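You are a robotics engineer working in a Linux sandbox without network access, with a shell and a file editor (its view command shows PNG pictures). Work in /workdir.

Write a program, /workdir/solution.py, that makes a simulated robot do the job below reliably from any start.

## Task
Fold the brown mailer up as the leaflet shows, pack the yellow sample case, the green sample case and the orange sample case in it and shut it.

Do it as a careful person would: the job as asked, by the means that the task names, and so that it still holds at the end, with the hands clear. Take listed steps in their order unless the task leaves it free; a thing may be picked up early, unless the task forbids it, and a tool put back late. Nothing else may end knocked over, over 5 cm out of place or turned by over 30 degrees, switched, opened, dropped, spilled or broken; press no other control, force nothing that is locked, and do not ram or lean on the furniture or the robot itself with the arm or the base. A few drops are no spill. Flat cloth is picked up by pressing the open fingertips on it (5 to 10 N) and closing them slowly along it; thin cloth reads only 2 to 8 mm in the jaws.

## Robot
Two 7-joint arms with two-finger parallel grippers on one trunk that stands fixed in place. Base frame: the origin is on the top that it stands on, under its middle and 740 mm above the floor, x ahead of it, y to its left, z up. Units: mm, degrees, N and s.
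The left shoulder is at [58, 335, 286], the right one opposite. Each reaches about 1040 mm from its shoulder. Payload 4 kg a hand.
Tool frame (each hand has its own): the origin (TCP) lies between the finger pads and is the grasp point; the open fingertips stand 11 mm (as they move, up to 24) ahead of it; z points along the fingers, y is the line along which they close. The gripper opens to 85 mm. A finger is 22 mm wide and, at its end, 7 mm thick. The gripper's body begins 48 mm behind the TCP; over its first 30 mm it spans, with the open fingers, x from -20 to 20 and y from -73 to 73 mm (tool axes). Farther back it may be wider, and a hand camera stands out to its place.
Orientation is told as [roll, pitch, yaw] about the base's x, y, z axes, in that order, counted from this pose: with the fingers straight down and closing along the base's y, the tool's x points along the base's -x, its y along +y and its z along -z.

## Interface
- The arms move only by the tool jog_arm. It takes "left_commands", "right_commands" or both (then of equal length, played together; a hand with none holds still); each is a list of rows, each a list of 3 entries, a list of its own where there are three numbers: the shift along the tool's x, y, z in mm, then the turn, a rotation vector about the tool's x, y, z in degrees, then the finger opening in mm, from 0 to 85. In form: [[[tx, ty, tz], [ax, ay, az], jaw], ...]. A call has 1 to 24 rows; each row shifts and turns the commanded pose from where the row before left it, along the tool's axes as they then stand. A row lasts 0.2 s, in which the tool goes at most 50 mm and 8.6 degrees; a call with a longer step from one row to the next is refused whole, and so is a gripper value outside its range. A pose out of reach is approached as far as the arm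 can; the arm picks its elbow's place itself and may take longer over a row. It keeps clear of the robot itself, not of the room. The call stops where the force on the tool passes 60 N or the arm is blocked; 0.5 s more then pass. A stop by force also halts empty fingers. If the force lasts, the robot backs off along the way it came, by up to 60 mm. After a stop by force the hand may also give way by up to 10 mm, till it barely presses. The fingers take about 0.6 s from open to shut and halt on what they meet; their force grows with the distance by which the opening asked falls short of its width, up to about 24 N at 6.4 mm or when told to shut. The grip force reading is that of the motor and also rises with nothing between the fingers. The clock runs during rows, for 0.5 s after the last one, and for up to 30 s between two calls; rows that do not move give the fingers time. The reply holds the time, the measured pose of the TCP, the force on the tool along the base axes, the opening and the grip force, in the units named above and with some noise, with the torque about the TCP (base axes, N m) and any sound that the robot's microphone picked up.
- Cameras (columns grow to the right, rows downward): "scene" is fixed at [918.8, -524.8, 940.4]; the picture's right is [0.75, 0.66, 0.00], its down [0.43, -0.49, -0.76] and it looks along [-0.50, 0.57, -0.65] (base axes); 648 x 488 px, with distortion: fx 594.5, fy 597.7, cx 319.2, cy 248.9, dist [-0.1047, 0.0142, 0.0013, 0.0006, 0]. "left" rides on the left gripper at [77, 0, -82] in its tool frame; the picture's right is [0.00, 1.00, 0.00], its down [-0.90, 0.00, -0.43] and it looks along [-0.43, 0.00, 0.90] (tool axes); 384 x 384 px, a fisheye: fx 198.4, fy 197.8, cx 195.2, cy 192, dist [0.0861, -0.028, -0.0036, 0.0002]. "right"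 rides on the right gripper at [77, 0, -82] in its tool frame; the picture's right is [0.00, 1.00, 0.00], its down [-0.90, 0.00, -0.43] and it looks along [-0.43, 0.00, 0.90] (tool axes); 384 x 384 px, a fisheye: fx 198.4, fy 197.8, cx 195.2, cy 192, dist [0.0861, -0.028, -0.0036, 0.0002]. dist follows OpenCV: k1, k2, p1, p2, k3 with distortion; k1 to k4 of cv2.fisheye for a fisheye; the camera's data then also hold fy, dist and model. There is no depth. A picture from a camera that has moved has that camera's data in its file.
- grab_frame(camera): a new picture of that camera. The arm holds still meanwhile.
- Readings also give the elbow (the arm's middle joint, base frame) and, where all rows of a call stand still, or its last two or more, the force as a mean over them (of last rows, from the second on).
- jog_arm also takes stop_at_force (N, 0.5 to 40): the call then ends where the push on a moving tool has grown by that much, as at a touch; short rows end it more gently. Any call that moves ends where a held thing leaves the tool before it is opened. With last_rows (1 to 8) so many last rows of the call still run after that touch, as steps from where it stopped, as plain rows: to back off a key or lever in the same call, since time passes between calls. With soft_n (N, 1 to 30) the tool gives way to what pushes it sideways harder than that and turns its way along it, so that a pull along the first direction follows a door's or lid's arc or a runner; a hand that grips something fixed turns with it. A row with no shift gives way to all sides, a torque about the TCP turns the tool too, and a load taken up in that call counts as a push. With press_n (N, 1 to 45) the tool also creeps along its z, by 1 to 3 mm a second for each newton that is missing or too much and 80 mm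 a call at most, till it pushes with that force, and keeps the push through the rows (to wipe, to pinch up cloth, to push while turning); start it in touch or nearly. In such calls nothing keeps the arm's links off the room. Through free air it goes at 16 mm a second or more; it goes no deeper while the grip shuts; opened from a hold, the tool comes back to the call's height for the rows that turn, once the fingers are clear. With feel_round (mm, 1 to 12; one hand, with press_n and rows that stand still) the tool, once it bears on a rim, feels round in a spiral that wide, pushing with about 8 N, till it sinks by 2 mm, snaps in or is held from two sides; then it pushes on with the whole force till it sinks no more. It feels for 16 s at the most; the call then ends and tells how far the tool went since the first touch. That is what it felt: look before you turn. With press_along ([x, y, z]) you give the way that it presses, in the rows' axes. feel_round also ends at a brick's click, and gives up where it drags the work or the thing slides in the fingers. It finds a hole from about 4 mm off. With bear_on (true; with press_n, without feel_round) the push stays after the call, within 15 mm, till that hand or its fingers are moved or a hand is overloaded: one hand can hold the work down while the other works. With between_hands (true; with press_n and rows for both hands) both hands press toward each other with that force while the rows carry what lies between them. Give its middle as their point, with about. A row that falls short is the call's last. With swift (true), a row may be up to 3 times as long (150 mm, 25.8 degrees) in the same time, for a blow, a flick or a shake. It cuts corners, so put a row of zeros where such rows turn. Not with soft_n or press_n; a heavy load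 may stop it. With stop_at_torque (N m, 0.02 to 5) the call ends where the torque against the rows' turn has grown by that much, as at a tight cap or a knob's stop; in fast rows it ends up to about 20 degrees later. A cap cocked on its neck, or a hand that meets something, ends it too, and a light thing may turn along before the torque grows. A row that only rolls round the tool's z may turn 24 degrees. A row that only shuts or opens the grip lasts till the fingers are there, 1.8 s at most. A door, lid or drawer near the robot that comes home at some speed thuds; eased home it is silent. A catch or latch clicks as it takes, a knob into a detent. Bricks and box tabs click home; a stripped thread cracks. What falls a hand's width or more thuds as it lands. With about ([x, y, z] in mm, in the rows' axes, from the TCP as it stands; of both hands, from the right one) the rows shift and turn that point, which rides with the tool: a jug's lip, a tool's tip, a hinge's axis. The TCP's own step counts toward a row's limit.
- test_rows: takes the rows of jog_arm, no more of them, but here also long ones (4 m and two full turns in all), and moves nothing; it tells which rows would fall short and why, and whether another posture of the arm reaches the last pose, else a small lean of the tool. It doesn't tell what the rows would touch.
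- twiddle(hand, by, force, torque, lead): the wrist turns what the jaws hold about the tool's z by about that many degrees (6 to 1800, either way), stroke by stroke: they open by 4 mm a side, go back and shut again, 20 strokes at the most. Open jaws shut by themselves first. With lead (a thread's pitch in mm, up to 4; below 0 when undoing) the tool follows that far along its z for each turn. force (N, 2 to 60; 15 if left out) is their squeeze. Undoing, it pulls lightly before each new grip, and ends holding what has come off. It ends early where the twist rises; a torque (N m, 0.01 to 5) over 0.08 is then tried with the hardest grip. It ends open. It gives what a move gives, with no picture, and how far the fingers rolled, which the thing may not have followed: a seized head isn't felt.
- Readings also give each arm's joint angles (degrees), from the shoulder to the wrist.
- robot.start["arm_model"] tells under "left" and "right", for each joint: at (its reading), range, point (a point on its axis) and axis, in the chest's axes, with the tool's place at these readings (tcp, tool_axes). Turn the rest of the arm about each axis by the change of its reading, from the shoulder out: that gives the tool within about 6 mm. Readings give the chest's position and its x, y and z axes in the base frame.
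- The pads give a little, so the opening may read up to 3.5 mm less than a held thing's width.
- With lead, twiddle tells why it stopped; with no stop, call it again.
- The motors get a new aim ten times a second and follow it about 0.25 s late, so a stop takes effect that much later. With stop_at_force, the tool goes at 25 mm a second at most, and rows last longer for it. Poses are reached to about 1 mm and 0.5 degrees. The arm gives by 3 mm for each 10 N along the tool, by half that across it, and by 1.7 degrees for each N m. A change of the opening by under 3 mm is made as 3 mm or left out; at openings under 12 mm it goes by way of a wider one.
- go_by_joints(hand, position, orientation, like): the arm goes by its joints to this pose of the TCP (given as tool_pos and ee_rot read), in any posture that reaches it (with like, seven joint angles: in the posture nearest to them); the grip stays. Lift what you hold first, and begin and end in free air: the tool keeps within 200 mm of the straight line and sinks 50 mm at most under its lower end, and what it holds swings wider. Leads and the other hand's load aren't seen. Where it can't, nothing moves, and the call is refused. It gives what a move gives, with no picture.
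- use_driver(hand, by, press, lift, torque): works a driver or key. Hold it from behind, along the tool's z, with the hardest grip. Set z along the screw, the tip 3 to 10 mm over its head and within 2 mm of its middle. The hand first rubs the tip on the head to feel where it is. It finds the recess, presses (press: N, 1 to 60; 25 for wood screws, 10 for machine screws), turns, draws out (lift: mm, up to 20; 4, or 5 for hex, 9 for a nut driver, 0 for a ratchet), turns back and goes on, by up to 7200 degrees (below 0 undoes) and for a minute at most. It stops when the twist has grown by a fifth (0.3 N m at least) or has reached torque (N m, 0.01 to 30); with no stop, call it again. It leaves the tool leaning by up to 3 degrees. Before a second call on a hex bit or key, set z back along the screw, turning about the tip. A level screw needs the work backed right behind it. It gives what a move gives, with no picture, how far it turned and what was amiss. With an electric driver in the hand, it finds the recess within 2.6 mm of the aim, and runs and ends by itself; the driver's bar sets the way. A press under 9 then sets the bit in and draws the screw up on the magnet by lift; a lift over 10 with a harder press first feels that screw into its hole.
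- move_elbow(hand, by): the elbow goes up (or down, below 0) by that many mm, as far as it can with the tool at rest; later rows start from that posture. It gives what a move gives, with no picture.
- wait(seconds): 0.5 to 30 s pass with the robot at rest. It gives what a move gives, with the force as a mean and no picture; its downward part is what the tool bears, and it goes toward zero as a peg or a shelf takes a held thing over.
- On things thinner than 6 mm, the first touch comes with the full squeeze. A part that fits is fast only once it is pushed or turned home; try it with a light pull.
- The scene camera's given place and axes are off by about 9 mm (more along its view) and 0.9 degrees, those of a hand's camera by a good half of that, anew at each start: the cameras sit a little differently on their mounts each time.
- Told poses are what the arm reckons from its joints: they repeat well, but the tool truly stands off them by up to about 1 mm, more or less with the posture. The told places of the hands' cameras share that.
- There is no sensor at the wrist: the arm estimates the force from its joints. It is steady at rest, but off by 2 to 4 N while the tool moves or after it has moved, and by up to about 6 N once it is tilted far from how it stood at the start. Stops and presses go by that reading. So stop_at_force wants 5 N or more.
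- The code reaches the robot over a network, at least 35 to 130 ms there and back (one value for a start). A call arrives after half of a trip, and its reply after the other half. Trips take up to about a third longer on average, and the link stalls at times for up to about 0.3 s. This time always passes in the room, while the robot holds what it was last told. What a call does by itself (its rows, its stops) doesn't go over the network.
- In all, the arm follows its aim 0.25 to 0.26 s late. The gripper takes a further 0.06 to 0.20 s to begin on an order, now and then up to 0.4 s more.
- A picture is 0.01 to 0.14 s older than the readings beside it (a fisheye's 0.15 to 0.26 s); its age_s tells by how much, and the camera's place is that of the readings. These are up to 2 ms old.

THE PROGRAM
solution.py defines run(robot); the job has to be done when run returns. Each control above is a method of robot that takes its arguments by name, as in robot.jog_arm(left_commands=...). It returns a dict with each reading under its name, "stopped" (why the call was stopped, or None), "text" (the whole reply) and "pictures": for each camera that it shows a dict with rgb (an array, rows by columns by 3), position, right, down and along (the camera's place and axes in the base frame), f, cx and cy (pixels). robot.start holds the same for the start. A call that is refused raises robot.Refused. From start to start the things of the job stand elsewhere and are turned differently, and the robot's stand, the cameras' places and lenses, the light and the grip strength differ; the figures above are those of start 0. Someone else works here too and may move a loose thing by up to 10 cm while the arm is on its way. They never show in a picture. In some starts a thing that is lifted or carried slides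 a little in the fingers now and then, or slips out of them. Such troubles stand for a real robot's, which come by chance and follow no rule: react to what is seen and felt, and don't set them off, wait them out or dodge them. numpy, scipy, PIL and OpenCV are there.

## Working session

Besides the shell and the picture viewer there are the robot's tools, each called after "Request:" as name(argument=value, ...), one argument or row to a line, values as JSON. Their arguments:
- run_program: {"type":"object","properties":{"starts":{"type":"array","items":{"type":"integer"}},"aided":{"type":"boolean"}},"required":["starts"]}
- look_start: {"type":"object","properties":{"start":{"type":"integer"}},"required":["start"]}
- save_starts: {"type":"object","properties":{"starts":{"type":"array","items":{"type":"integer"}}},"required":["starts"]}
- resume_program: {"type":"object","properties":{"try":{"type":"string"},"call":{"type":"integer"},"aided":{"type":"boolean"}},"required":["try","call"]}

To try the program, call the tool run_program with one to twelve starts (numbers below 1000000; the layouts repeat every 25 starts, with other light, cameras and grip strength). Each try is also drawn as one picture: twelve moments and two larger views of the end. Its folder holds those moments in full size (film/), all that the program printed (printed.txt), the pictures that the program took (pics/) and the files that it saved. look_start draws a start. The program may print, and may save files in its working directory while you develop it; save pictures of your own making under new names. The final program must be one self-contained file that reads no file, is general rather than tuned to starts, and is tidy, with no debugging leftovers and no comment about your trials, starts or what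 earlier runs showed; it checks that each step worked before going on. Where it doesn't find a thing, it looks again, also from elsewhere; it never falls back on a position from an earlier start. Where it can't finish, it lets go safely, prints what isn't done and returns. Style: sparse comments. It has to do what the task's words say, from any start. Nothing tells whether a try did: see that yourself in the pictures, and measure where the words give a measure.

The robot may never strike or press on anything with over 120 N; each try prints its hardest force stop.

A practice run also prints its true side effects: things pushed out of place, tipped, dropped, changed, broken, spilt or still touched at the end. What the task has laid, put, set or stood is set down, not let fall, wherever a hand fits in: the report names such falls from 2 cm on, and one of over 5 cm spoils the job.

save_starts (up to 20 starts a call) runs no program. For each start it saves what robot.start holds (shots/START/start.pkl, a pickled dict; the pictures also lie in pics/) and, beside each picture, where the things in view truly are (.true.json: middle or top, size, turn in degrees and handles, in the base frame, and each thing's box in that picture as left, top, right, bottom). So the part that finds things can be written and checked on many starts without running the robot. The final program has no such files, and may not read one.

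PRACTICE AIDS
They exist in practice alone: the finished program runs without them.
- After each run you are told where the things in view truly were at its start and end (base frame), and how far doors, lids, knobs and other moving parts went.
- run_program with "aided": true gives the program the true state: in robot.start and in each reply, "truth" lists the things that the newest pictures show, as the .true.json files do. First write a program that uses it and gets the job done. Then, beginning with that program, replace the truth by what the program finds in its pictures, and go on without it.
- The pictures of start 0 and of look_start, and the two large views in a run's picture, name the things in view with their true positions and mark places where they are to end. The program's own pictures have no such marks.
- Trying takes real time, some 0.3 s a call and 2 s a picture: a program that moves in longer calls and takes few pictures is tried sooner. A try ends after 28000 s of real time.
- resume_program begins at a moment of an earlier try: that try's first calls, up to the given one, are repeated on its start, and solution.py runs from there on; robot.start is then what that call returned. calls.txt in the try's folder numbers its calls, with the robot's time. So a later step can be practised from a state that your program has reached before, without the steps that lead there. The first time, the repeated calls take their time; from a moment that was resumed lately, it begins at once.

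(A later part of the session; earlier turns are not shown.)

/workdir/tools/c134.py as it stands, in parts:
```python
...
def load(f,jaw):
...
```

Request:
run_program(
  starts=[111,113,133,108,7],
  aided=true,
)

```text
start 111: the program ran to its end; ended at 641 s after 276 calls; force stops 0; side effects: none; picture: runs/074_start111/film.png
truly, at the start (base frame, mm): brown mailer middle [200.0, 147.0, 2.0], turned 121.0 degrees; yellow sample case middle [263.0, -202.0, 9.0], turned -118.0 degrees; brown mailer inside top [196.0, 145.0, 3.0], turned 121.0 degrees; green sample case middle [76.0, -169.0, 9.0], turned -139.0 degrees; orange sample case middle [252.0, 428.0, 9.0], turned 8.0 degrees; brown mailer left front ear middle [333.0, 89.0, 2.0], turned to -0.0 degrees (shut 90.0, open 0.0); brown mailer left inner wall middle [303.0, -23.0, 2.0], turned to 0.0 degrees (shut 90.0, open 0.0); brown mailer left wall top middle [285.0, 6.0, 2.0], turned to 0.0 degrees (shut 90.0, open 0.0); brown mailer left outer wall middle [267.0, 36.0, 2.0], turned to -0.0 degrees (shut 90.0, open 0.0); brown mailer left back ear middle [189.0, 2.0, 2.0], turned to 0.0 degrees (shut 90.0, open 0.0); brown mailer front wall middle [272.0, 191.0, 2.0], turned to 0.0 degrees (shut 90.0, open 0.0); brown mailer back wall middle [126.0, 102.0, 2.0], turned to -0.0 degrees (shut 90.0, open 0.0); brown mailer left lid wing middle [112.0, -35.0, 2.0], turned to 0.0 degrees (shut 90.0, open 0.0); brown mailer right front ear middle [210.0, 292.0, 2.0], turned to -0.0 degrees (shut 90.0, open 0.0); brown mailer lid middle [55.0, 59.0, 2.0], turned to -0.0 degrees (shut 90.0, open 0.0); brown mailer right outer wall middle [132.0, 258.0, 2.0], turned to -0.0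 degrees (shut 90.0, open 0.0)
truly, at the end (base frame, mm): brown mailer middle [332.0, 91.0, 2.0], turned 91.0 degrees; yellow sample case middle [263.0, -202.0, 9.0], turned -118.0 degrees; brown mailer inside top [328.0, 91.0, 3.0], turned 91.0 degrees; green sample case middle [76.0, -169.0, 9.0], turned -139.0 degrees; orange sample case middle [252.0, 428.0, 9.0], turned 8.0 degrees; brown mailer tuck flap middle [270.0, 90.0, 197.0], turned to -0.0 degrees (shut 90.0, open 0.0); brown mailer left lid wing middle [277.0, -20.0, 117.0], turned to 3.9 degrees (shut 90.0, open 0.0); brown mailer right lid wing middle [291.0, 189.0, 118.0], turned to 59.5 degrees (shut 90.0, open 0.0); brown mailer lid middle [273.0, 90.0, 117.0], turned to -0.0 degrees (shut 90.0, open 0.0); brown mailer left inner wall middle [335.0, -57.0, 48.0], turned to 58.5 degrees (shut 90.0, open 0.0); brown mailer right front ear middle [364.0, 188.0, 35.0], turned to 85.9 degrees (shut 90.0, open 0.0); brown mailer front wall middle [390.0, 92.0, 32.0], turned to 82.2 degrees (shut 90.0, open 0.0); brown mailer right back ear middle [298.0, 187.0, 33.0], turned to 85.9 degrees (shut 90.0, open 0.0); brown mailer left wall top middle [335.0, -71.0, 18.0], turned to 48.6 degrees (shut 90.0, open 0.0); brown mailer left back ear middle [302.0, -4.0, 33.0], turned to 91.8 degrees (shut 90.0, open 0.0); brown mailer back wall middle [276.0, 90.0, 33.0], turned to 87.7 degrees (shut 90.0, open 0.0)
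truly, parts that move: brown mailer left front ear turns from 90 (shut) to 0 (open) degrees: -0 at the start, -13.7 to 159.3 on the way, 91.5 at the end; brown mailer left inner wall turns from 90 (shut) to 0 (open) degrees: 0 at the start, 0 to 110.6 on the way, 58.5 at the end; brown mailer left wall top turns from 90 (shut) to 0 (open) degrees: 0 at the start, -0.4 to 94.7 on the way, 48.6 at the end; brown mailer left outer wall turns from 90 (shut) to 0 (open) degrees: -0 at the start, -0 to 90.4 on the way, 12.5 at the end; brown mailer left back ear turns from 90 (shut) to 0 (open) degrees: 0 at the start, -71.8 to 158 on the way, 91.8 at the end; brown mailer front wall turns from 90 (shut) to 0 (open) degrees: 0 at the start, 0 to 141.6 on the way, 82.2 at the end; brown mailer back wall turns from 90 (shut) to 0 (open) degrees: -0 at the start, -0 to 160.4 on the way, 87.7 at the end; brown mailer left lid wing turns from 90 (shut) to 0 (open) degrees: 0 at the start, 0 to 3.9 on the way, 3.9 at the end
  ! lock the right side wall call 183 False {'B': 93, 'F': 91, 'be+': 92, 'be-': 92, 'L': -8, 'fe+': 92, 'fe-': 92, 'o-': 76, 't-': 152, 'i-': 117} 329 88 0 t0 B=88 F=89 be+=86 be-=92 fe+=86 fe-=92 w+=60 w-=4
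  ! lock the right side wall call 229 False {'B': 93, 'F': 90, 'be+': 92, 'be-': 92, 'L': -8, 'fe+': 92, 'fe-': 92, 'o-': 61, 't-': 150, 'i-': 96} 326 88 0 t0 B=88 F=90 be+=86 be-=91 fe+=86 fe-=91 w+=60 w-=4
  ! lock the right side wall call 272 False {'B': 93, 'F': 90, 'be+': 92, 'be-': 92, 'L': -8, 'fe+': 92, 'fe-': 92, 'o-': 71, 't-': 134, 'i-': 133} 333 90 0 t0 B=88 F=90 be+=86 be-=92 fe+=86 fe-=92 w+=60 w-=4
GAVE UP 9 lock the right side wall it did not come out right

start 113: the program ran to its end; ended at 994 s after 481 calls; force stops 0; side effects: none; picture: runs/074_start113/film.png
truly, at the start (base frame, mm): brown mailer middle [194.0, 11.0, 2.0], turned 102.0 degrees; yellow sample case middle [323.0, -291.0, 9.0], turned 141.0 degrees; brown mailer inside top [190.0, 11.0, 3.0], turned 102.0 degrees; green sample case middle [181.0, -290.0, 9.0], turned -118.0 degrees; orange sample case middle [326.0, 311.0, 9.0], turned -48.0 degrees; red cord reel middle [260.0, -425.0, 15.0], turned 90.0 degrees; brown mailer left inner wall middle [236.0, -183.0, 2.0], turned to 0.0 degrees (shut 90.0, open 0.0); brown mailer left front ear middle [301.0, -87.0, 2.0], turned to -0.0 degrees (shut 90.0, open 0.0); brown mailer left wall top middle [229.0, -150.0, 2.0], turned to 0.0 degrees (shut 90.0, open 0.0); brown mailer front wall middle [277.0, 30.0, 2.0], turned to 0.0 degrees (shut 90.0, open 0.0); brown mailer left outer wall middle [221.0, -116.0, 2.0], turned to -0.0 degrees (shut 90.0, open 0.0); blue cord reel middle [230.0, -525.0, 15.0], turned 90.0 degrees; brown mailer right front ear middle [250.0, 145.0, 2.0], turned to -0.0 degrees (shut 90.0, open 0.0); rod knob middle [150.0, -430.0, 11.0], turned -90.0 degrees
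truly, at the end (base frame, mm): brown mailer left wall top middle [334.0, -6.0, 65.0], turned to 80.9 degrees (shut 90.0, open 0.0); brown mailer right wall top middle [332.0, 185.0, 65.0], turned to 82.3 degrees (shut 90.0, open 0.0); brown mailer left outer wall middle [334.0, -9.0, 33.0], turned to 89.6 degrees (shut 90.0, open 0.0); brown mailer left lid wing middle [333.0, 3.0, 39.0], turned to 91.3 degrees (shut 90.0, open 0.0); brown mailer right outer wall middle [332.0, 188.0, 33.0], turned to 89.6 degrees (shut 90.0, open 0.0); brown mailer right lid wing middle [331.0, 176.0, 39.0], turned to 91.8 degrees (shut 90.0, open 0.0); brown mailer left inner wall middle [334.0, -2.0, 35.0], turned to 98.4 degrees (shut 90.0, open 0.0); brown mailer right inner wall middle [332.0, 181.0, 34.0], turned to 97.0 degrees (shut 90.0, open 0.0); brown mailer lid middle [333.0, 89.0, 62.0], turned to 91.1 degrees (shut 90.0, open 0.0); brown mailer front wall middle [387.0, 90.0, 33.0], turned to 89.2 degrees (shut 90.0, open 0.0); red cord reel middle [260.0, -425.0, 15.0], turned 90.0 degrees; rod knob middle [150.0, -430.0, 11.0], turned -90.0 degrees
truly, parts that move: brown mailer left inner wall turns from 90 (shut) to 0 (open) degrees: 0 at the start, 0 to 109.3 on the way, 98.4 at the end; brown mailer left front ear turns from 90 (shut) to 0 (open) degrees: -0 at the start, -12.8 to 159.4 on the way, 89.5 at the end; brown mailer left wall top turns from 90 (shut) to 0 (open) degrees: 0 at the start, -0.4 to 98.6 on the way, 80.9 at the end; brown mailer front wall turns from 90 (shut) to 0 (open) degrees: 0 at the start, 0 to 141.1 on the way, 89.2 at the end; brown mailer left outer wall turns from 90 (shut) to 0 (open) degrees: -0 at the start, -0 to 90.4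 on the way, 89.6 at the end; brown mailer right front ear turns from 90 (shut) to 0 (open) degrees: -0 at the start, -12.8 to 159 on the way, 89.5 at the end; brown mailer right inner wall turns from 90 (shut) to 0 (open) degrees: 0 at the start, -0.1 to 108.5 on the way, 97 at the end; brown mailer left back ear turns from 90 (shut) to 0 (open) degrees: 0 at the start, -64.1 to 152.6 on the way, 89.5 at the end
  ! lock the left side wall call 254 False {'B': 89, 'F': 90, 'be+': 92, 'be-': 92, 'L': -1, 'fe+': 92, 'fe-': 92, 'o-': 86, 't-': 82, 'i-': 97, 'o+': 6, 't+': 257, 'i+': 94} 334 92 3 t0 B=88 F=90 be-=90 fe+=92 fe-=90 i-=99 o-=90 t-=81
DONE

start 133: the program ran to its end; ended at 812 s after 372 calls; force stops 0; side effects: none; picture: runs/074_start133/film.png
truly, at the start (base frame, mm): brown mailer middle [276.0, 107.0, 2.0], turned 94.0 degrees; yellow sample case middle [275.0, -212.0, 9.0], turned -83.0 degrees; brown mailer inside top [272.0, 106.0, 3.0], turned 94.0 degrees; green sample case middle [-5.0, -197.0, 9.0], turned -110.0 degrees; orange sample case middle [265.0, 447.0, 9.0], turned -80.0 degrees; brown mailer left front ear middle [367.0, -7.0, 2.0], turned to -0.0 degrees (shut 90.0, open 0.0); brown mailer left wall top middle [286.0, -58.0, 2.0], turned to 0.0 degrees (shut 90.0, open 0.0); brown mailer left outer wall middle [284.0, -23.0, 2.0], turned to -0.0 degrees (shut 90.0, open 0.0); brown mailer left inner wall middle [288.0, -92.0, 2.0], turned to 0.0 degrees (shut 90.0, open 0.0); brown mailer front wall middle [361.0, 112.0, 2.0], turned to 0.0 degrees (shut 90.0, open 0.0); brown mailer right front ear middle [352.0, 230.0, 2.0], turned to -0.0 degrees (shut 90.0, open 0.0); brown mailer left back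 ear middle [199.0, -17.0, 2.0], turned to 0.0 degrees (shut 90.0, open 0.0); brown mailer right inner wall middle [264.0, 305.0, 2.0], turned to 0.0 degrees (shut 90.0, open 0.0); brown mailer right wall top middle [266.0, 271.0, 2.0], turned to 0.0 degrees (shut 90.0, open 0.0); brown mailer right outer wall middle [268.0, 236.0, 2.0], turned to -0.0 degrees (shut 90.0, open 0.0); brown mailer back wall middle [190.0, 101.0, 2.0], turned to -0.0 degrees (shut 90.0, open 0.0)
truly, at the end (base frame, mm): brown mailer left wall top middle [339.0, -6.0, 65.0], turned to 81.4 degrees (shut 90.0, open 0.0); brown mailer right wall top middle [331.0, 185.0, 65.0], turned to 81.1 degrees (shut 90.0, open 0.0); brown mailer left outer wall middle [339.0, -9.0, 33.0], turned to 89.6 degrees (shut 90.0, open 0.0); brown mailer left lid wing middle [338.0, 4.0, 39.0], turned to 92.6 degrees (shut 90.0, open 0.0); brown mailer right outer wall middle [331.0, 188.0, 33.0], turned to 89.6 degrees (shut 90.0, open 0.0); brown mailer left inner wall middle [339.0, -2.0, 35.0], turned to 97.8 degrees (shut 90.0, open 0.0); brown mailer right lid wing middle [331.0, 175.0, 39.0], turned to 93.6 degrees (shut 90.0, open 0.0); brown mailer right inner wall middle [331.0, 181.0, 35.0], turned to 98.2 degrees (shut 90.0, open 0.0); brown mailer lid middle [335.0, 89.0, 62.0], turned to 91.3 degrees (shut 90.0, open 0.0); brown mailer back wall middle [282.0, 87.0, 33.0], turned to 91.2 degrees (shut 90.0, open 0.0); red cord reel middle [260.0, -325.0, 15.0], turned 90.0 degrees; brown mailer front wall middle [390.0, 92.0, 33.0], turned to 89.2 degrees (shut 90.0, open 0.0); rod knob middle [150.0, -330.0, 11.0], turned -90.0 degrees; blue cord reel middle [230.0, -425.0, 15.0], turned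 90.0 degrees; yellow cord reel middle [110.0, -420.0, 15.0], turned 90.0 degrees
truly, parts that move: brown mailer left front ear turns from 90 (shut) to 0 (open) degrees: -0 at the start, -14.8 to 157.3 on the way, 89.5 at the end; brown mailer left wall top turns from 90 (shut) to 0 (open) degrees: 0 at the start, -0.4 to 98.9 on the way, 81.4 at the end; brown mailer left outer wall turns from 90 (shut) to 0 (open) degrees: -0 at the start, -0 to 90.3 on the way, 89.6 at the end; brown mailer left inner wall turns from 90 (shut) to 0 (open) degrees: 0 at the start, 0 to 108.7 on the way, 97.8 at the end; brown mailer front wall turns from 90 (shut) to 0 (open) degrees: 0 at the start, 0 to 142 on the way, 89.2 at the end; brown mailer right front ear turns from 90 (shut) to 0 (open) degrees: -0 at the start, -14.8 to 157.5 on the way, 89.5 at the end; brown mailer left back ear turns from 90 (shut) to 0 (open) degrees: 0 at the start, -62.2 to 155.9 on the way, 89.5 at the end; brown mailer right inner wall turns from 90 (shut) to 0 (open) degrees: 0 at the start, 0 to 109.2 on the way, 98.2 at the end
DONE

start 108: the program ran to its end; ended at 841 s after 397 calls; force stops 0; side effects: none; picture: runs/074_start108/film.png
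truly, at the start (base frame, mm): brown mailer middle [276.0, 106.0, 2.0], turned 93.0 degrees; yellow sample case middle [275.0, -212.0, 9.0], turned -83.0 degrees; brown mailer inside top [272.0, 106.0, 3.0], turned 93.0 degrees; green sample case middle [-5.0, -197.0, 9.0], turned -110.0 degrees; orange sample case middle [265.0, 447.0, 9.0], turned -80.0 degrees; brown mailer left front ear middle [367.0, -7.0, 2.0], turned to -0.0 degrees (shut 90.0, open 0.0); brown mailer left inner wall middle [288.0, -92.0, 2.0], turned to 0.0 degrees (shut 90.0, open 0.0); brown mailer left wall top middle [286.0, -58.0, 2.0], turned to 0.0 degrees (shut 90.0, open 0.0); brown mailer left outer wall middle [284.0, -23.0, 2.0], turned to -0.0 degrees (shut 90.0, open 0.0); brown mailer front wall middle [361.0, 112.0, 2.0], turned to 0.0 degrees (shut 90.0, open 0.0); brown mailer left back ear middle [199.0, -17.0, 2.0], turned to 0.0 degrees (shut 90.0, open 0.0); red cord reel middle [260.0, -325.0, 15.0], turned 90.0 degrees; brown mailer right front ear middle [352.0, 230.0, 2.0], turned to -0.0 degrees (shut 90.0, open 0.0); brown mailer right inner wall middle [264.0, 305.0, 2.0], turned to 0.0 degrees (shut 90.0, open 0.0); brown mailer back wall middle [190.0, 101.0, 2.0], turned to -0.0 degrees (shut 90.0, open 0.0); brown mailer right wall top middle [266.0, 271.0, 2.0], turned to 0.0 degrees (shut 90.0, open 0.0)
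truly, at the end (base frame, mm): brown mailer left wall top middle [332.0, -5.0, 65.0], turned to 81.0 degrees (shut 90.0, open 0.0); brown mailer right wall top middle [325.0, 185.0, 65.0], turned to 85.2 degrees (shut 90.0, open 0.0); brown mailer left outer wall middle [332.0, -8.0, 33.0], turned to 89.6 degrees (shut 90.0, open 0.0); brown mailer left lid wing middle [331.0, 4.0, 39.0], turned to 91.9 degrees (shut 90.0, open 0.0); brown mailer right outer wall middle [325.0, 189.0, 33.0], turned to 89.6 degrees (shut 90.0, open 0.0); brown mailer right lid wing middle [324.0, 176.0, 39.0], turned to 92.3 degrees (shut 90.0, open 0.0); brown mailer left inner wall middle [332.0, -1.0, 35.0], turned to 98.2 degrees (shut 90.0, open 0.0); brown mailer right inner wall middle [325.0, 182.0, 34.0], turned to 94.1 degrees (shut 90.0, open 0.0); brown mailer lid middle [328.0, 90.0, 62.0], turned to 91.4 degrees (shut 90.0, open 0.0); brown mailer back wall middle [275.0, 88.0, 33.0], turned to 91.1 degrees (shut 90.0, open 0.0); red cord reel middle [260.0, -325.0, 15.0], turned 90.0 degrees; brown mailer tuck flap middle [380.0, 92.0, 32.0], turned to 88.2 degrees (shut 90.0, open 0.0); brown mailer front wall middle [383.0, 92.0, 33.0], turned to 89.2 degrees (shut 90.0, open 0.0); rod knob middle [150.0, -330.0, 11.0], turned -90.0 degrees; blue cord reel middle [230.0, -425.0, 15.0], turned 90.0 degrees; yellow cord reel middle [110.0, -420.0, 15.0], turned 90.0 degrees
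truly, parts that move: brown mailer left front ear turns from 90 (shut) to 0 (open) degrees: -0 at the start, -16.1 to 159.4 on the way, 89.5 at the end; brown mailer left inner wall turns from 90 (shut) to 0 (open) degrees: 0 at the start, 0 to 108.7 on the way, 98.2 at the end; brown mailer left wall top turns from 90 (shut) to 0 (open) degrees: 0 at the start, -0.4 to 98.9 on the way, 81 at the end; brown mailer left outer wall turns from 90 (shut) to 0 (open) degrees: -0 at the start, -0 to 90.4 on the way, 89.6 at the end; brown mailer front wall turns from 90 (shut) to 0 (open) degrees: 0 at the start, 0 to 142.3 on the way, 89.2 at the end; brown mailer left back ear turns from 90 (shut) to 0 (open) degrees: 0 at the start, -61.5 to 156.3 on the way, 89.5 at the end; brown mailer right front ear turns from 90 (shut) to 0 (open) degrees: -0 at the start, -16.1 to 158.5 on the way, 89.5 at the end; brown mailer right inner wall turns from 90 (shut) to 0 (open) degrees: 0 at the start, -0.1 to 108.7 on the way, 94.1 at the end
DONE

start 7: the program ran to its end; ended at 834 s after 394 calls; force stops 0; side effects: none; picture: runs/074_start7/film.png
truly, at the start (base frame, mm): brown mailer middle [239.0, 94.0, 2.0], turned 90.0 degrees; yellow sample case middle [79.0, -123.0, 9.0], turned 1.0 degrees; brown mailer inside top [235.0, 94.0, 3.0], turned 90.0 degrees; green sample case middle [149.0, -209.0, 9.0], turned 148.0 degrees; orange sample case middle [297.0, 413.0, 9.0], turned 151.0 degrees; brown mailer left front ear middle [323.0, -25.0, 2.0], turned to -0.0 degrees (shut 90.0, open 0.0); brown mailer front wall middle [324.0, 94.0, 2.0], turned to 0.0 degrees (shut 90.0, open 0.0); brown mailer left outer wall middle [239.0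, -36.0, 2.0], turned to -0.0 degrees (shut 90.0, open 0.0); brown mailer left wall top middle [239.0, -71.0, 2.0], turned to 0.0 degrees (shut 90.0, open 0.0); brown mailer left inner wall middle [239.0, -105.0, 2.0], turned to 0.0 degrees (shut 90.0, open 0.0); brown mailer right front ear middle [323.0, 213.0, 2.0], turned to -0.0 degrees (shut 90.0, open 0.0); brown mailer left back ear middle [155.0, -25.0, 2.0], turned to 0.0 degrees (shut 90.0, open 0.0); brown mailer right inner wall middle [239.0, 293.0, 2.0], turned to 0.0 degrees (shut 90.0, open 0.0); brown mailer back wall middle [153.0, 94.0, 2.0], turned to -0.0 degrees (shut 90.0, open 0.0); brown mailer right wall top middle [239.0, 259.0, 2.0], turned to 0.0 degrees (shut 90.0, open 0.0); brown mailer right outer wall middle [239.0, 224.0, 2.0], turned to -0.0 degrees (shut 90.0, open 0.0)
truly, at the end (base frame, mm): brown mailer right wall top middle [328.0, 184.0, 65.0], turned to 84.8 degrees (shut 90.0, open 0.0); brown mailer left wall top middle [335.0, -6.0, 65.0], turned to 80.8 degrees (shut 90.0, open 0.0); brown mailer right outer wall middle [327.0, 188.0, 33.0], turned to 89.6 degrees (shut 90.0, open 0.0); brown mailer left outer wall middle [335.0, -9.0, 33.0], turned to 89.6 degrees (shut 90.0, open 0.0); brown mailer right lid wing middle [327.0, 175.0, 39.0], turned to 93.4 degrees (shut 90.0, open 0.0); brown mailer left lid wing middle [333.0, 4.0, 39.0], turned to 93.4 degrees (shut 90.0, open 0.0); brown mailer right inner wall middle [328.0, 181.0, 34.0], turned to 94.5 degrees (shut 90.0, open 0.0); brown mailer left inner wall middle [334.0, -2.0, 35.0], turned to 98.4 degrees (shut 90.0, open 0.0); brown mailer lid middle [331.0, 89.0, 62.0], turned to 91.3 degrees (shut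 90.0, open 0.0); brown mailer back wall middle [278.0, 87.0, 33.0], turned to 91.2 degrees (shut 90.0, open 0.0); brown mailer front wall middle [385.0, 91.0, 33.0], turned to 89.2 degrees (shut 90.0, open 0.0); red cord reel middle [260.0, -375.0, 15.0], turned 90.0 degrees; rod knob middle [150.0, -380.0, 11.0], turned -90.0 degrees; blue cord reel middle [230.0, -475.0, 15.0], turned 90.0 degrees
truly, parts that move: brown mailer left front ear turns from 90 (shut) to 0 (open) degrees: -0 at the start, -14.9 to 158.3 on the way, 89.5 at the end; brown mailer front wall turns from 90 (shut) to 0 (open) degrees: 0 at the start, 0 to 142.1 on the way, 89.2 at the end; brown mailer left outer wall turns from 90 (shut) to 0 (open) degrees: -0 at the start, -0 to 90.4 on the way, 89.6 at the end; brown mailer left wall top turns from 90 (shut) to 0 (open) degrees: 0 at the start, -0.4 to 98.7 on the way, 80.8 at the end; brown mailer left inner wall turns from 90 (shut) to 0 (open) degrees: 0 at the start, 0 to 109 on the way, 98.4 at the end; brown mailer right front ear turns from 90 (shut) to 0 (open) degrees: -0 at the start, -14.9 to 157.3 on the way, 89.5 at the end; brown mailer left back ear turns from 90 (shut) to 0 (open) degrees: 0 at the start, -61.9 to 155.8 on the way, 89.5 at the end; brown mailer right inner wall turns from 90 (shut) to 0 (open) degrees: 0 at the start, 0 to 110.6 on the way, 94.5 at the end
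DONE
```

```bash
cd /workdir; grep -E "^==|fit v" runs/074_start111/log.txt | cut -c1-130 | head -32; echo; grep -E "^==|fit v" runs/074_start113/log.txt | cut -c1-130 | sed -n '/== 8/,/== 11/p'
```

```text
== 0 look the table over from call 0
  fit v2 q=0.85 err 0.1 0.9 -0.0 t0  m(-0.4 -0.3 0.6 -2.9 0.5 -4.5) m(0.3 0.1 -0.2 2.0 3.4 10.0)
== 1 move cases out of the way from call 15
== 2 slide the blank to the table's edge from call 19
  fit v8 q=0.85 err 1.0 1.0 -0.0 t0 
  fit v10 q=0.88 err 1.8 0.3 -0.9 t0 
  fit v12 q=0.90 err 1.6 -0.6 -0.2 t0 
  fit v14 q=0.88 err 0.7 -0.1 0.1 t0 
== 3 loosen the back crease from call 47
  fit v16 q=0.82 err 1.7 0.7 0.2 t0 F=0/1 B=39/38
== 4 fold the front wall from call 66
  fit v18 q=0.83 err 1.9 0.7 -0.4 t0 F=83/82 B=39/38
== 5 fold the back wall from call 81
  fit v20 q=0.86 err 1.3 -0.5 0.1 t0 F=66/65 B=97/97 L=2/2
== 6 fold the left ears from call 103
  fit v22 q=0.60 err 0.2 0.3 -0.2 t3 F=90/90 B=83/82 L=1/-1 be+=92/86 fe+=92/86
  fit v23 q=0.63 err 0.3 -0.7 -0.1 t3 F=90/90 B=84/82 L=-2/-1 be+=92/86 fe+=92/86
== 7 fold the right ears from call 123
  fit v24 q=0.80 err 0.8 0.0 -0.0 t0 F=83/82 B=84/82 L=-3/-1
  fit v26 q=0.81 err -0.2 0.5 0.1 t1 F=89/89 B=86/83 L=-6/-1
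  fit v27 q=0.85 err 1.6 -0.2 -0.4 t1 F=90/89 B=77/75 L=-4/-1 be-=92/92 fe-=92/92
== 8 square the back wall from call 148
  fit v28 q=0.81 err 3.6 0.1 -0.9 t1 F=91/89 B=93/92 L=-2/0
== 9 lock the right side wall from call 155
  fit v29 q=0.69 err 2.8 1.0 -0.6 t0 L=-8/-0 o-=76/8 t-=152/52 i-=117/60
  fit v30 q=0.53 err 3.6 0.5 0.3 t0 L=-7/-0
  fit v32 q=0.61 err 8.3 1.3 0.3 t0 L=-9/-0
  fit v34 q=0.71 err 1.4 0.3 -0.0 t0 L=-6/-0
  fit v35 q=0.72 err 1.8 0.9 -0.1 t0 L=-8/-0 o-=61/7 t-=150/51 i-=96/60
  fit v36 q=0.58 err 4.7 1.0 0.1 t0 L=-9/-0
  fit v38 q=0.61 err 8.1 2.0 -0.6 t0 L=-10/-0
  fit v40 q=0.65 err 1.0 1.6 0.2 t0 L=-8/-0 o-=71/8 t-=134/49 i-=133/58

== 8 square the back wall from call 197
  fit v35 q=0.93 err 0.8 0.2 0.6 t0 F=90/90 B=90/88 L=-2/0
== 9 lock the right side wall from call 204
  fit v36 q=0.96 err 0.5 0.1 0.1 t0 L=-1/0 o-=86/90
== 10 lock the left side wall from call 218
  fit v37 q=0.92 err 0.7 0.3 -0.4 t0 L=-1/0
  fit v39 q=0.83 err 0.7 -1.7 -0.2 t0 L=-1/0 o+=6/0 t+=257/0 i+=94/0
  fit v40 q=0.85 err 1.1 1.3 0.2 t0 L=-1/0
  fit v42 q=0.88 err 0.6 -0.2 -0.0 t0 L=1/0 o+=88/90
== 11 pack the yellow case from call 280
```

```bash
cd /workdir; sed -n '/== 9/,/== 10/p' runs/074_start111/log.txt | grep -v "^  File\|^    " | cut -c1-175 | sed -n 3,16p; echo; sed -n '/== 10/,/== 11/p' runs/074_start113/log.txt | grep -v "^  File\|^    " | cut -c1-175 | sed -n 8,22p; python3 - <<'E'
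import pickle,numpy as np
from PIL import Image
ims=[]
for r,k in (('074_start111',(28,29,35)),('074_start113',(37,39))):
    d=pickle.load(open(f'/workdir/runs/{r}/dev.pkl','rb'))
    ims+=[np.clip(d['views'][i]['picture']['rgb'][40:280,72:312]*1.7,0,255).astype(np.uint8) for i in k]
Image.fromarray(np.hstack(ims)).resize((1500,300)).save('/tmp/a.png')
E
```

```text
157 404s r(346 -129 304) F(1 -1 0) g0  | 327 89 0 t1 B=92 F=89 be+=86 be-=92 fe+=86 fe-=92 w+=60
158 407s l(384 149 69) F(2 0 1) g3 r(329 -193 127) F(1 1 2) g0  | 329 91 0 t12 B=92 F=89 be+=86 fe+=86 fe-=92 o+=11 w+=60
159 409s r(329 -140 57) F(-1 -3 1) g0  | 329 91 0 t12 B=92 F=89 be+=86 fe+=86 o+=10 w+=60
160 411s l(385 135 61) F(1 0 0) g3  | 330 88 0 t0 B=92 F=89 be+=86 be-=92 fe+=86 i-=7 o-=20 t-=8 w+=60
161 416s r(331 -42 130) F(1 -3 1) g0  | 329 88 -1 t1 B=81 F=89 be+=86 be-=92 fe+=86 fe-=92 i-=6 o-=80 t-=6 w-=4
162 421s r(331 4 33) F(2 -0 2) g30  | 329 88 -1 t0 B=83 F=89 be+=86 be-=93 fe+=86 fe-=92 i-=78 o-=90 t-=82 w-=4
163 423s r(332 -6 34) F(0 -2 4) g9  | 330 89 -1 t0 B=83 F=90 be+=86 be-=90 fe+=86 fe-=90 i-=111 o-=90 t-=70 w-=4
164 425s r(332 -6 109) F(1 -0 1) g26  | 330 88 0 t0 F=89 be+=86 be-=90 fe+=86 fe-=90 i-=110 o-=90 t-=69 w-=4
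165 426s r(332 -8 100) F(0 -3 7) g15  | 329 90 0 t0 F=89 be+=86 be-=88 fe+=86 fe-=89 i-=54 o-=44 t-=51 w-=4
166 428s r(332 -9 86) F(2 -7 7) g16  | 330 91 -1 t0 B=83 F=90 be+=86 be-=90 fe+=86 fe-=89 i-=50 o-=33 t-=74 w-=4
167 430s r(332 -4 134) F(1 -4 3) g6  | 329 89 0 t0 F=89 be+=86 be-=90 fe+=86 fe-=89 i-=33 o-=63 t-=29 w-=4
168 431s r(330 3 52) F(1 0 -2) g51  | 330 91 -1 t0 B=89 F=89 be+=86 be-=100 fe+=86 fe-=100 i-=65 o-=14 t-=95 w-=4
169 435s r(332 -4 33) F(1 -0 6) g4  | 329 88 0 t0 B=89 F=89 be+=86 be-=94 fe+=86 fe-=94 i-=103 o-=24 t-=80 w-=4
170 437s r(331 -6 108) F(1 -1 1) g26  | 330 88 0 t0 F=89 be+=86 be-=92 fe+=86 fe-=92 i-=59 o-=22 t-=50 w-=4

226 514s r(388 46 59) F(-1 2 -0) g44  | 331 89 3 t0 B=88 F=90 be+=93 be-=90 fe+=92 fe-=90 i-=99 o-=90 t-=81
227 515s r(388 45 61) F(-1 2 0) g3  | 332 89 3 t0 B=88 F=90 be+=93 be-=90 fe+=92 fe-=90 i-=99 o-=90 t-=81
228 516s r(388 45 61) F(-2 2 -0) g3  | 332 89 3 t0 B=88 F=90 be+=93 be-=90 fe+=92 fe-=90 i-=99 o-=90 t-=81
229 518s l(323 371 126) F(0 -0 0) g0 r(389 31 70) F(-1 2 1) g3  | 332 81 3 t0 B=88 F=90 be-=90 fe+=92 fe-=90 i-=99 o-=90 t-=81
230 520s l(325 318 57) F(2 1 1) g0  | 332 80 3 t0 B=88 F=90 be-=90 fe-=90 i-=99 o-=90 t-=81
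231 521s r(391 44 71) F(-2 -5 21) g3  | 334 90 3 t1 B=88 F=90 be-=90 fe-=90 i-=99 o-=90 t-=81
232 526s l(329 221 130) F(2 1 -1) g0  | 334 90 3 t1 B=88 F=90 be+=93 be-=90 fe+=92 fe-=90 i-=99 o-=90 t-=81
233 531s l(332 174 33) F(-0 -1 1) g30  | 334 91 3 t1 B=88 F=90 be+=93 be-=90 fe+=92 fe-=90 i-=99 o-=90 t-=81
234 533s l(332 185 33) F(-2 -0 0) g3  | 334 91 3 t0 F=90 be+=91 be-=90 fe+=91 fe-=90 i-=99 o-=90 t-=81
235 536s l(332 185 108) F(0 -1 -1) g26  | 334 91 3 t0 F=90 be+=91 be-=90 fe+=91 fe-=90 i-=99 o-=90 t-=81
236 537s l(332 184 99) F(0 -0 1) g0  | 334 91 3 t0 F=90 be+=91 be-=90 fe+=91 fe-=90 i-=99 o-=90 t-=81
237 539s l(332 183 84) F(-0 -0 2) g0  | 334 91 3 t0 F=90 be+=91 be-=90 fe+=91 fe-=90 i-=99 o-=90 t-=81
238 540s l(332 183 134) F(-1 -1 0) g0  | 334 91 3 t0 B=88 F=90 be+=91 be-=90 fe+=91 fe-=90 i-=99 o-=90 t-=81
239 541s l(331 174 50) F(-1 0 1) g50  | 334 91 3 t0 B=88 F=90 be+=91 fe+=91 fe-=90 i-=99 o-=90 t-=81
240 544s l(332 184 32) F(-0 2 1) g3  | 334 91 3 t0 F=90 be+=92 be-=90 fe+=92 fe-=90 i-=99 o-=90 t-=81
```

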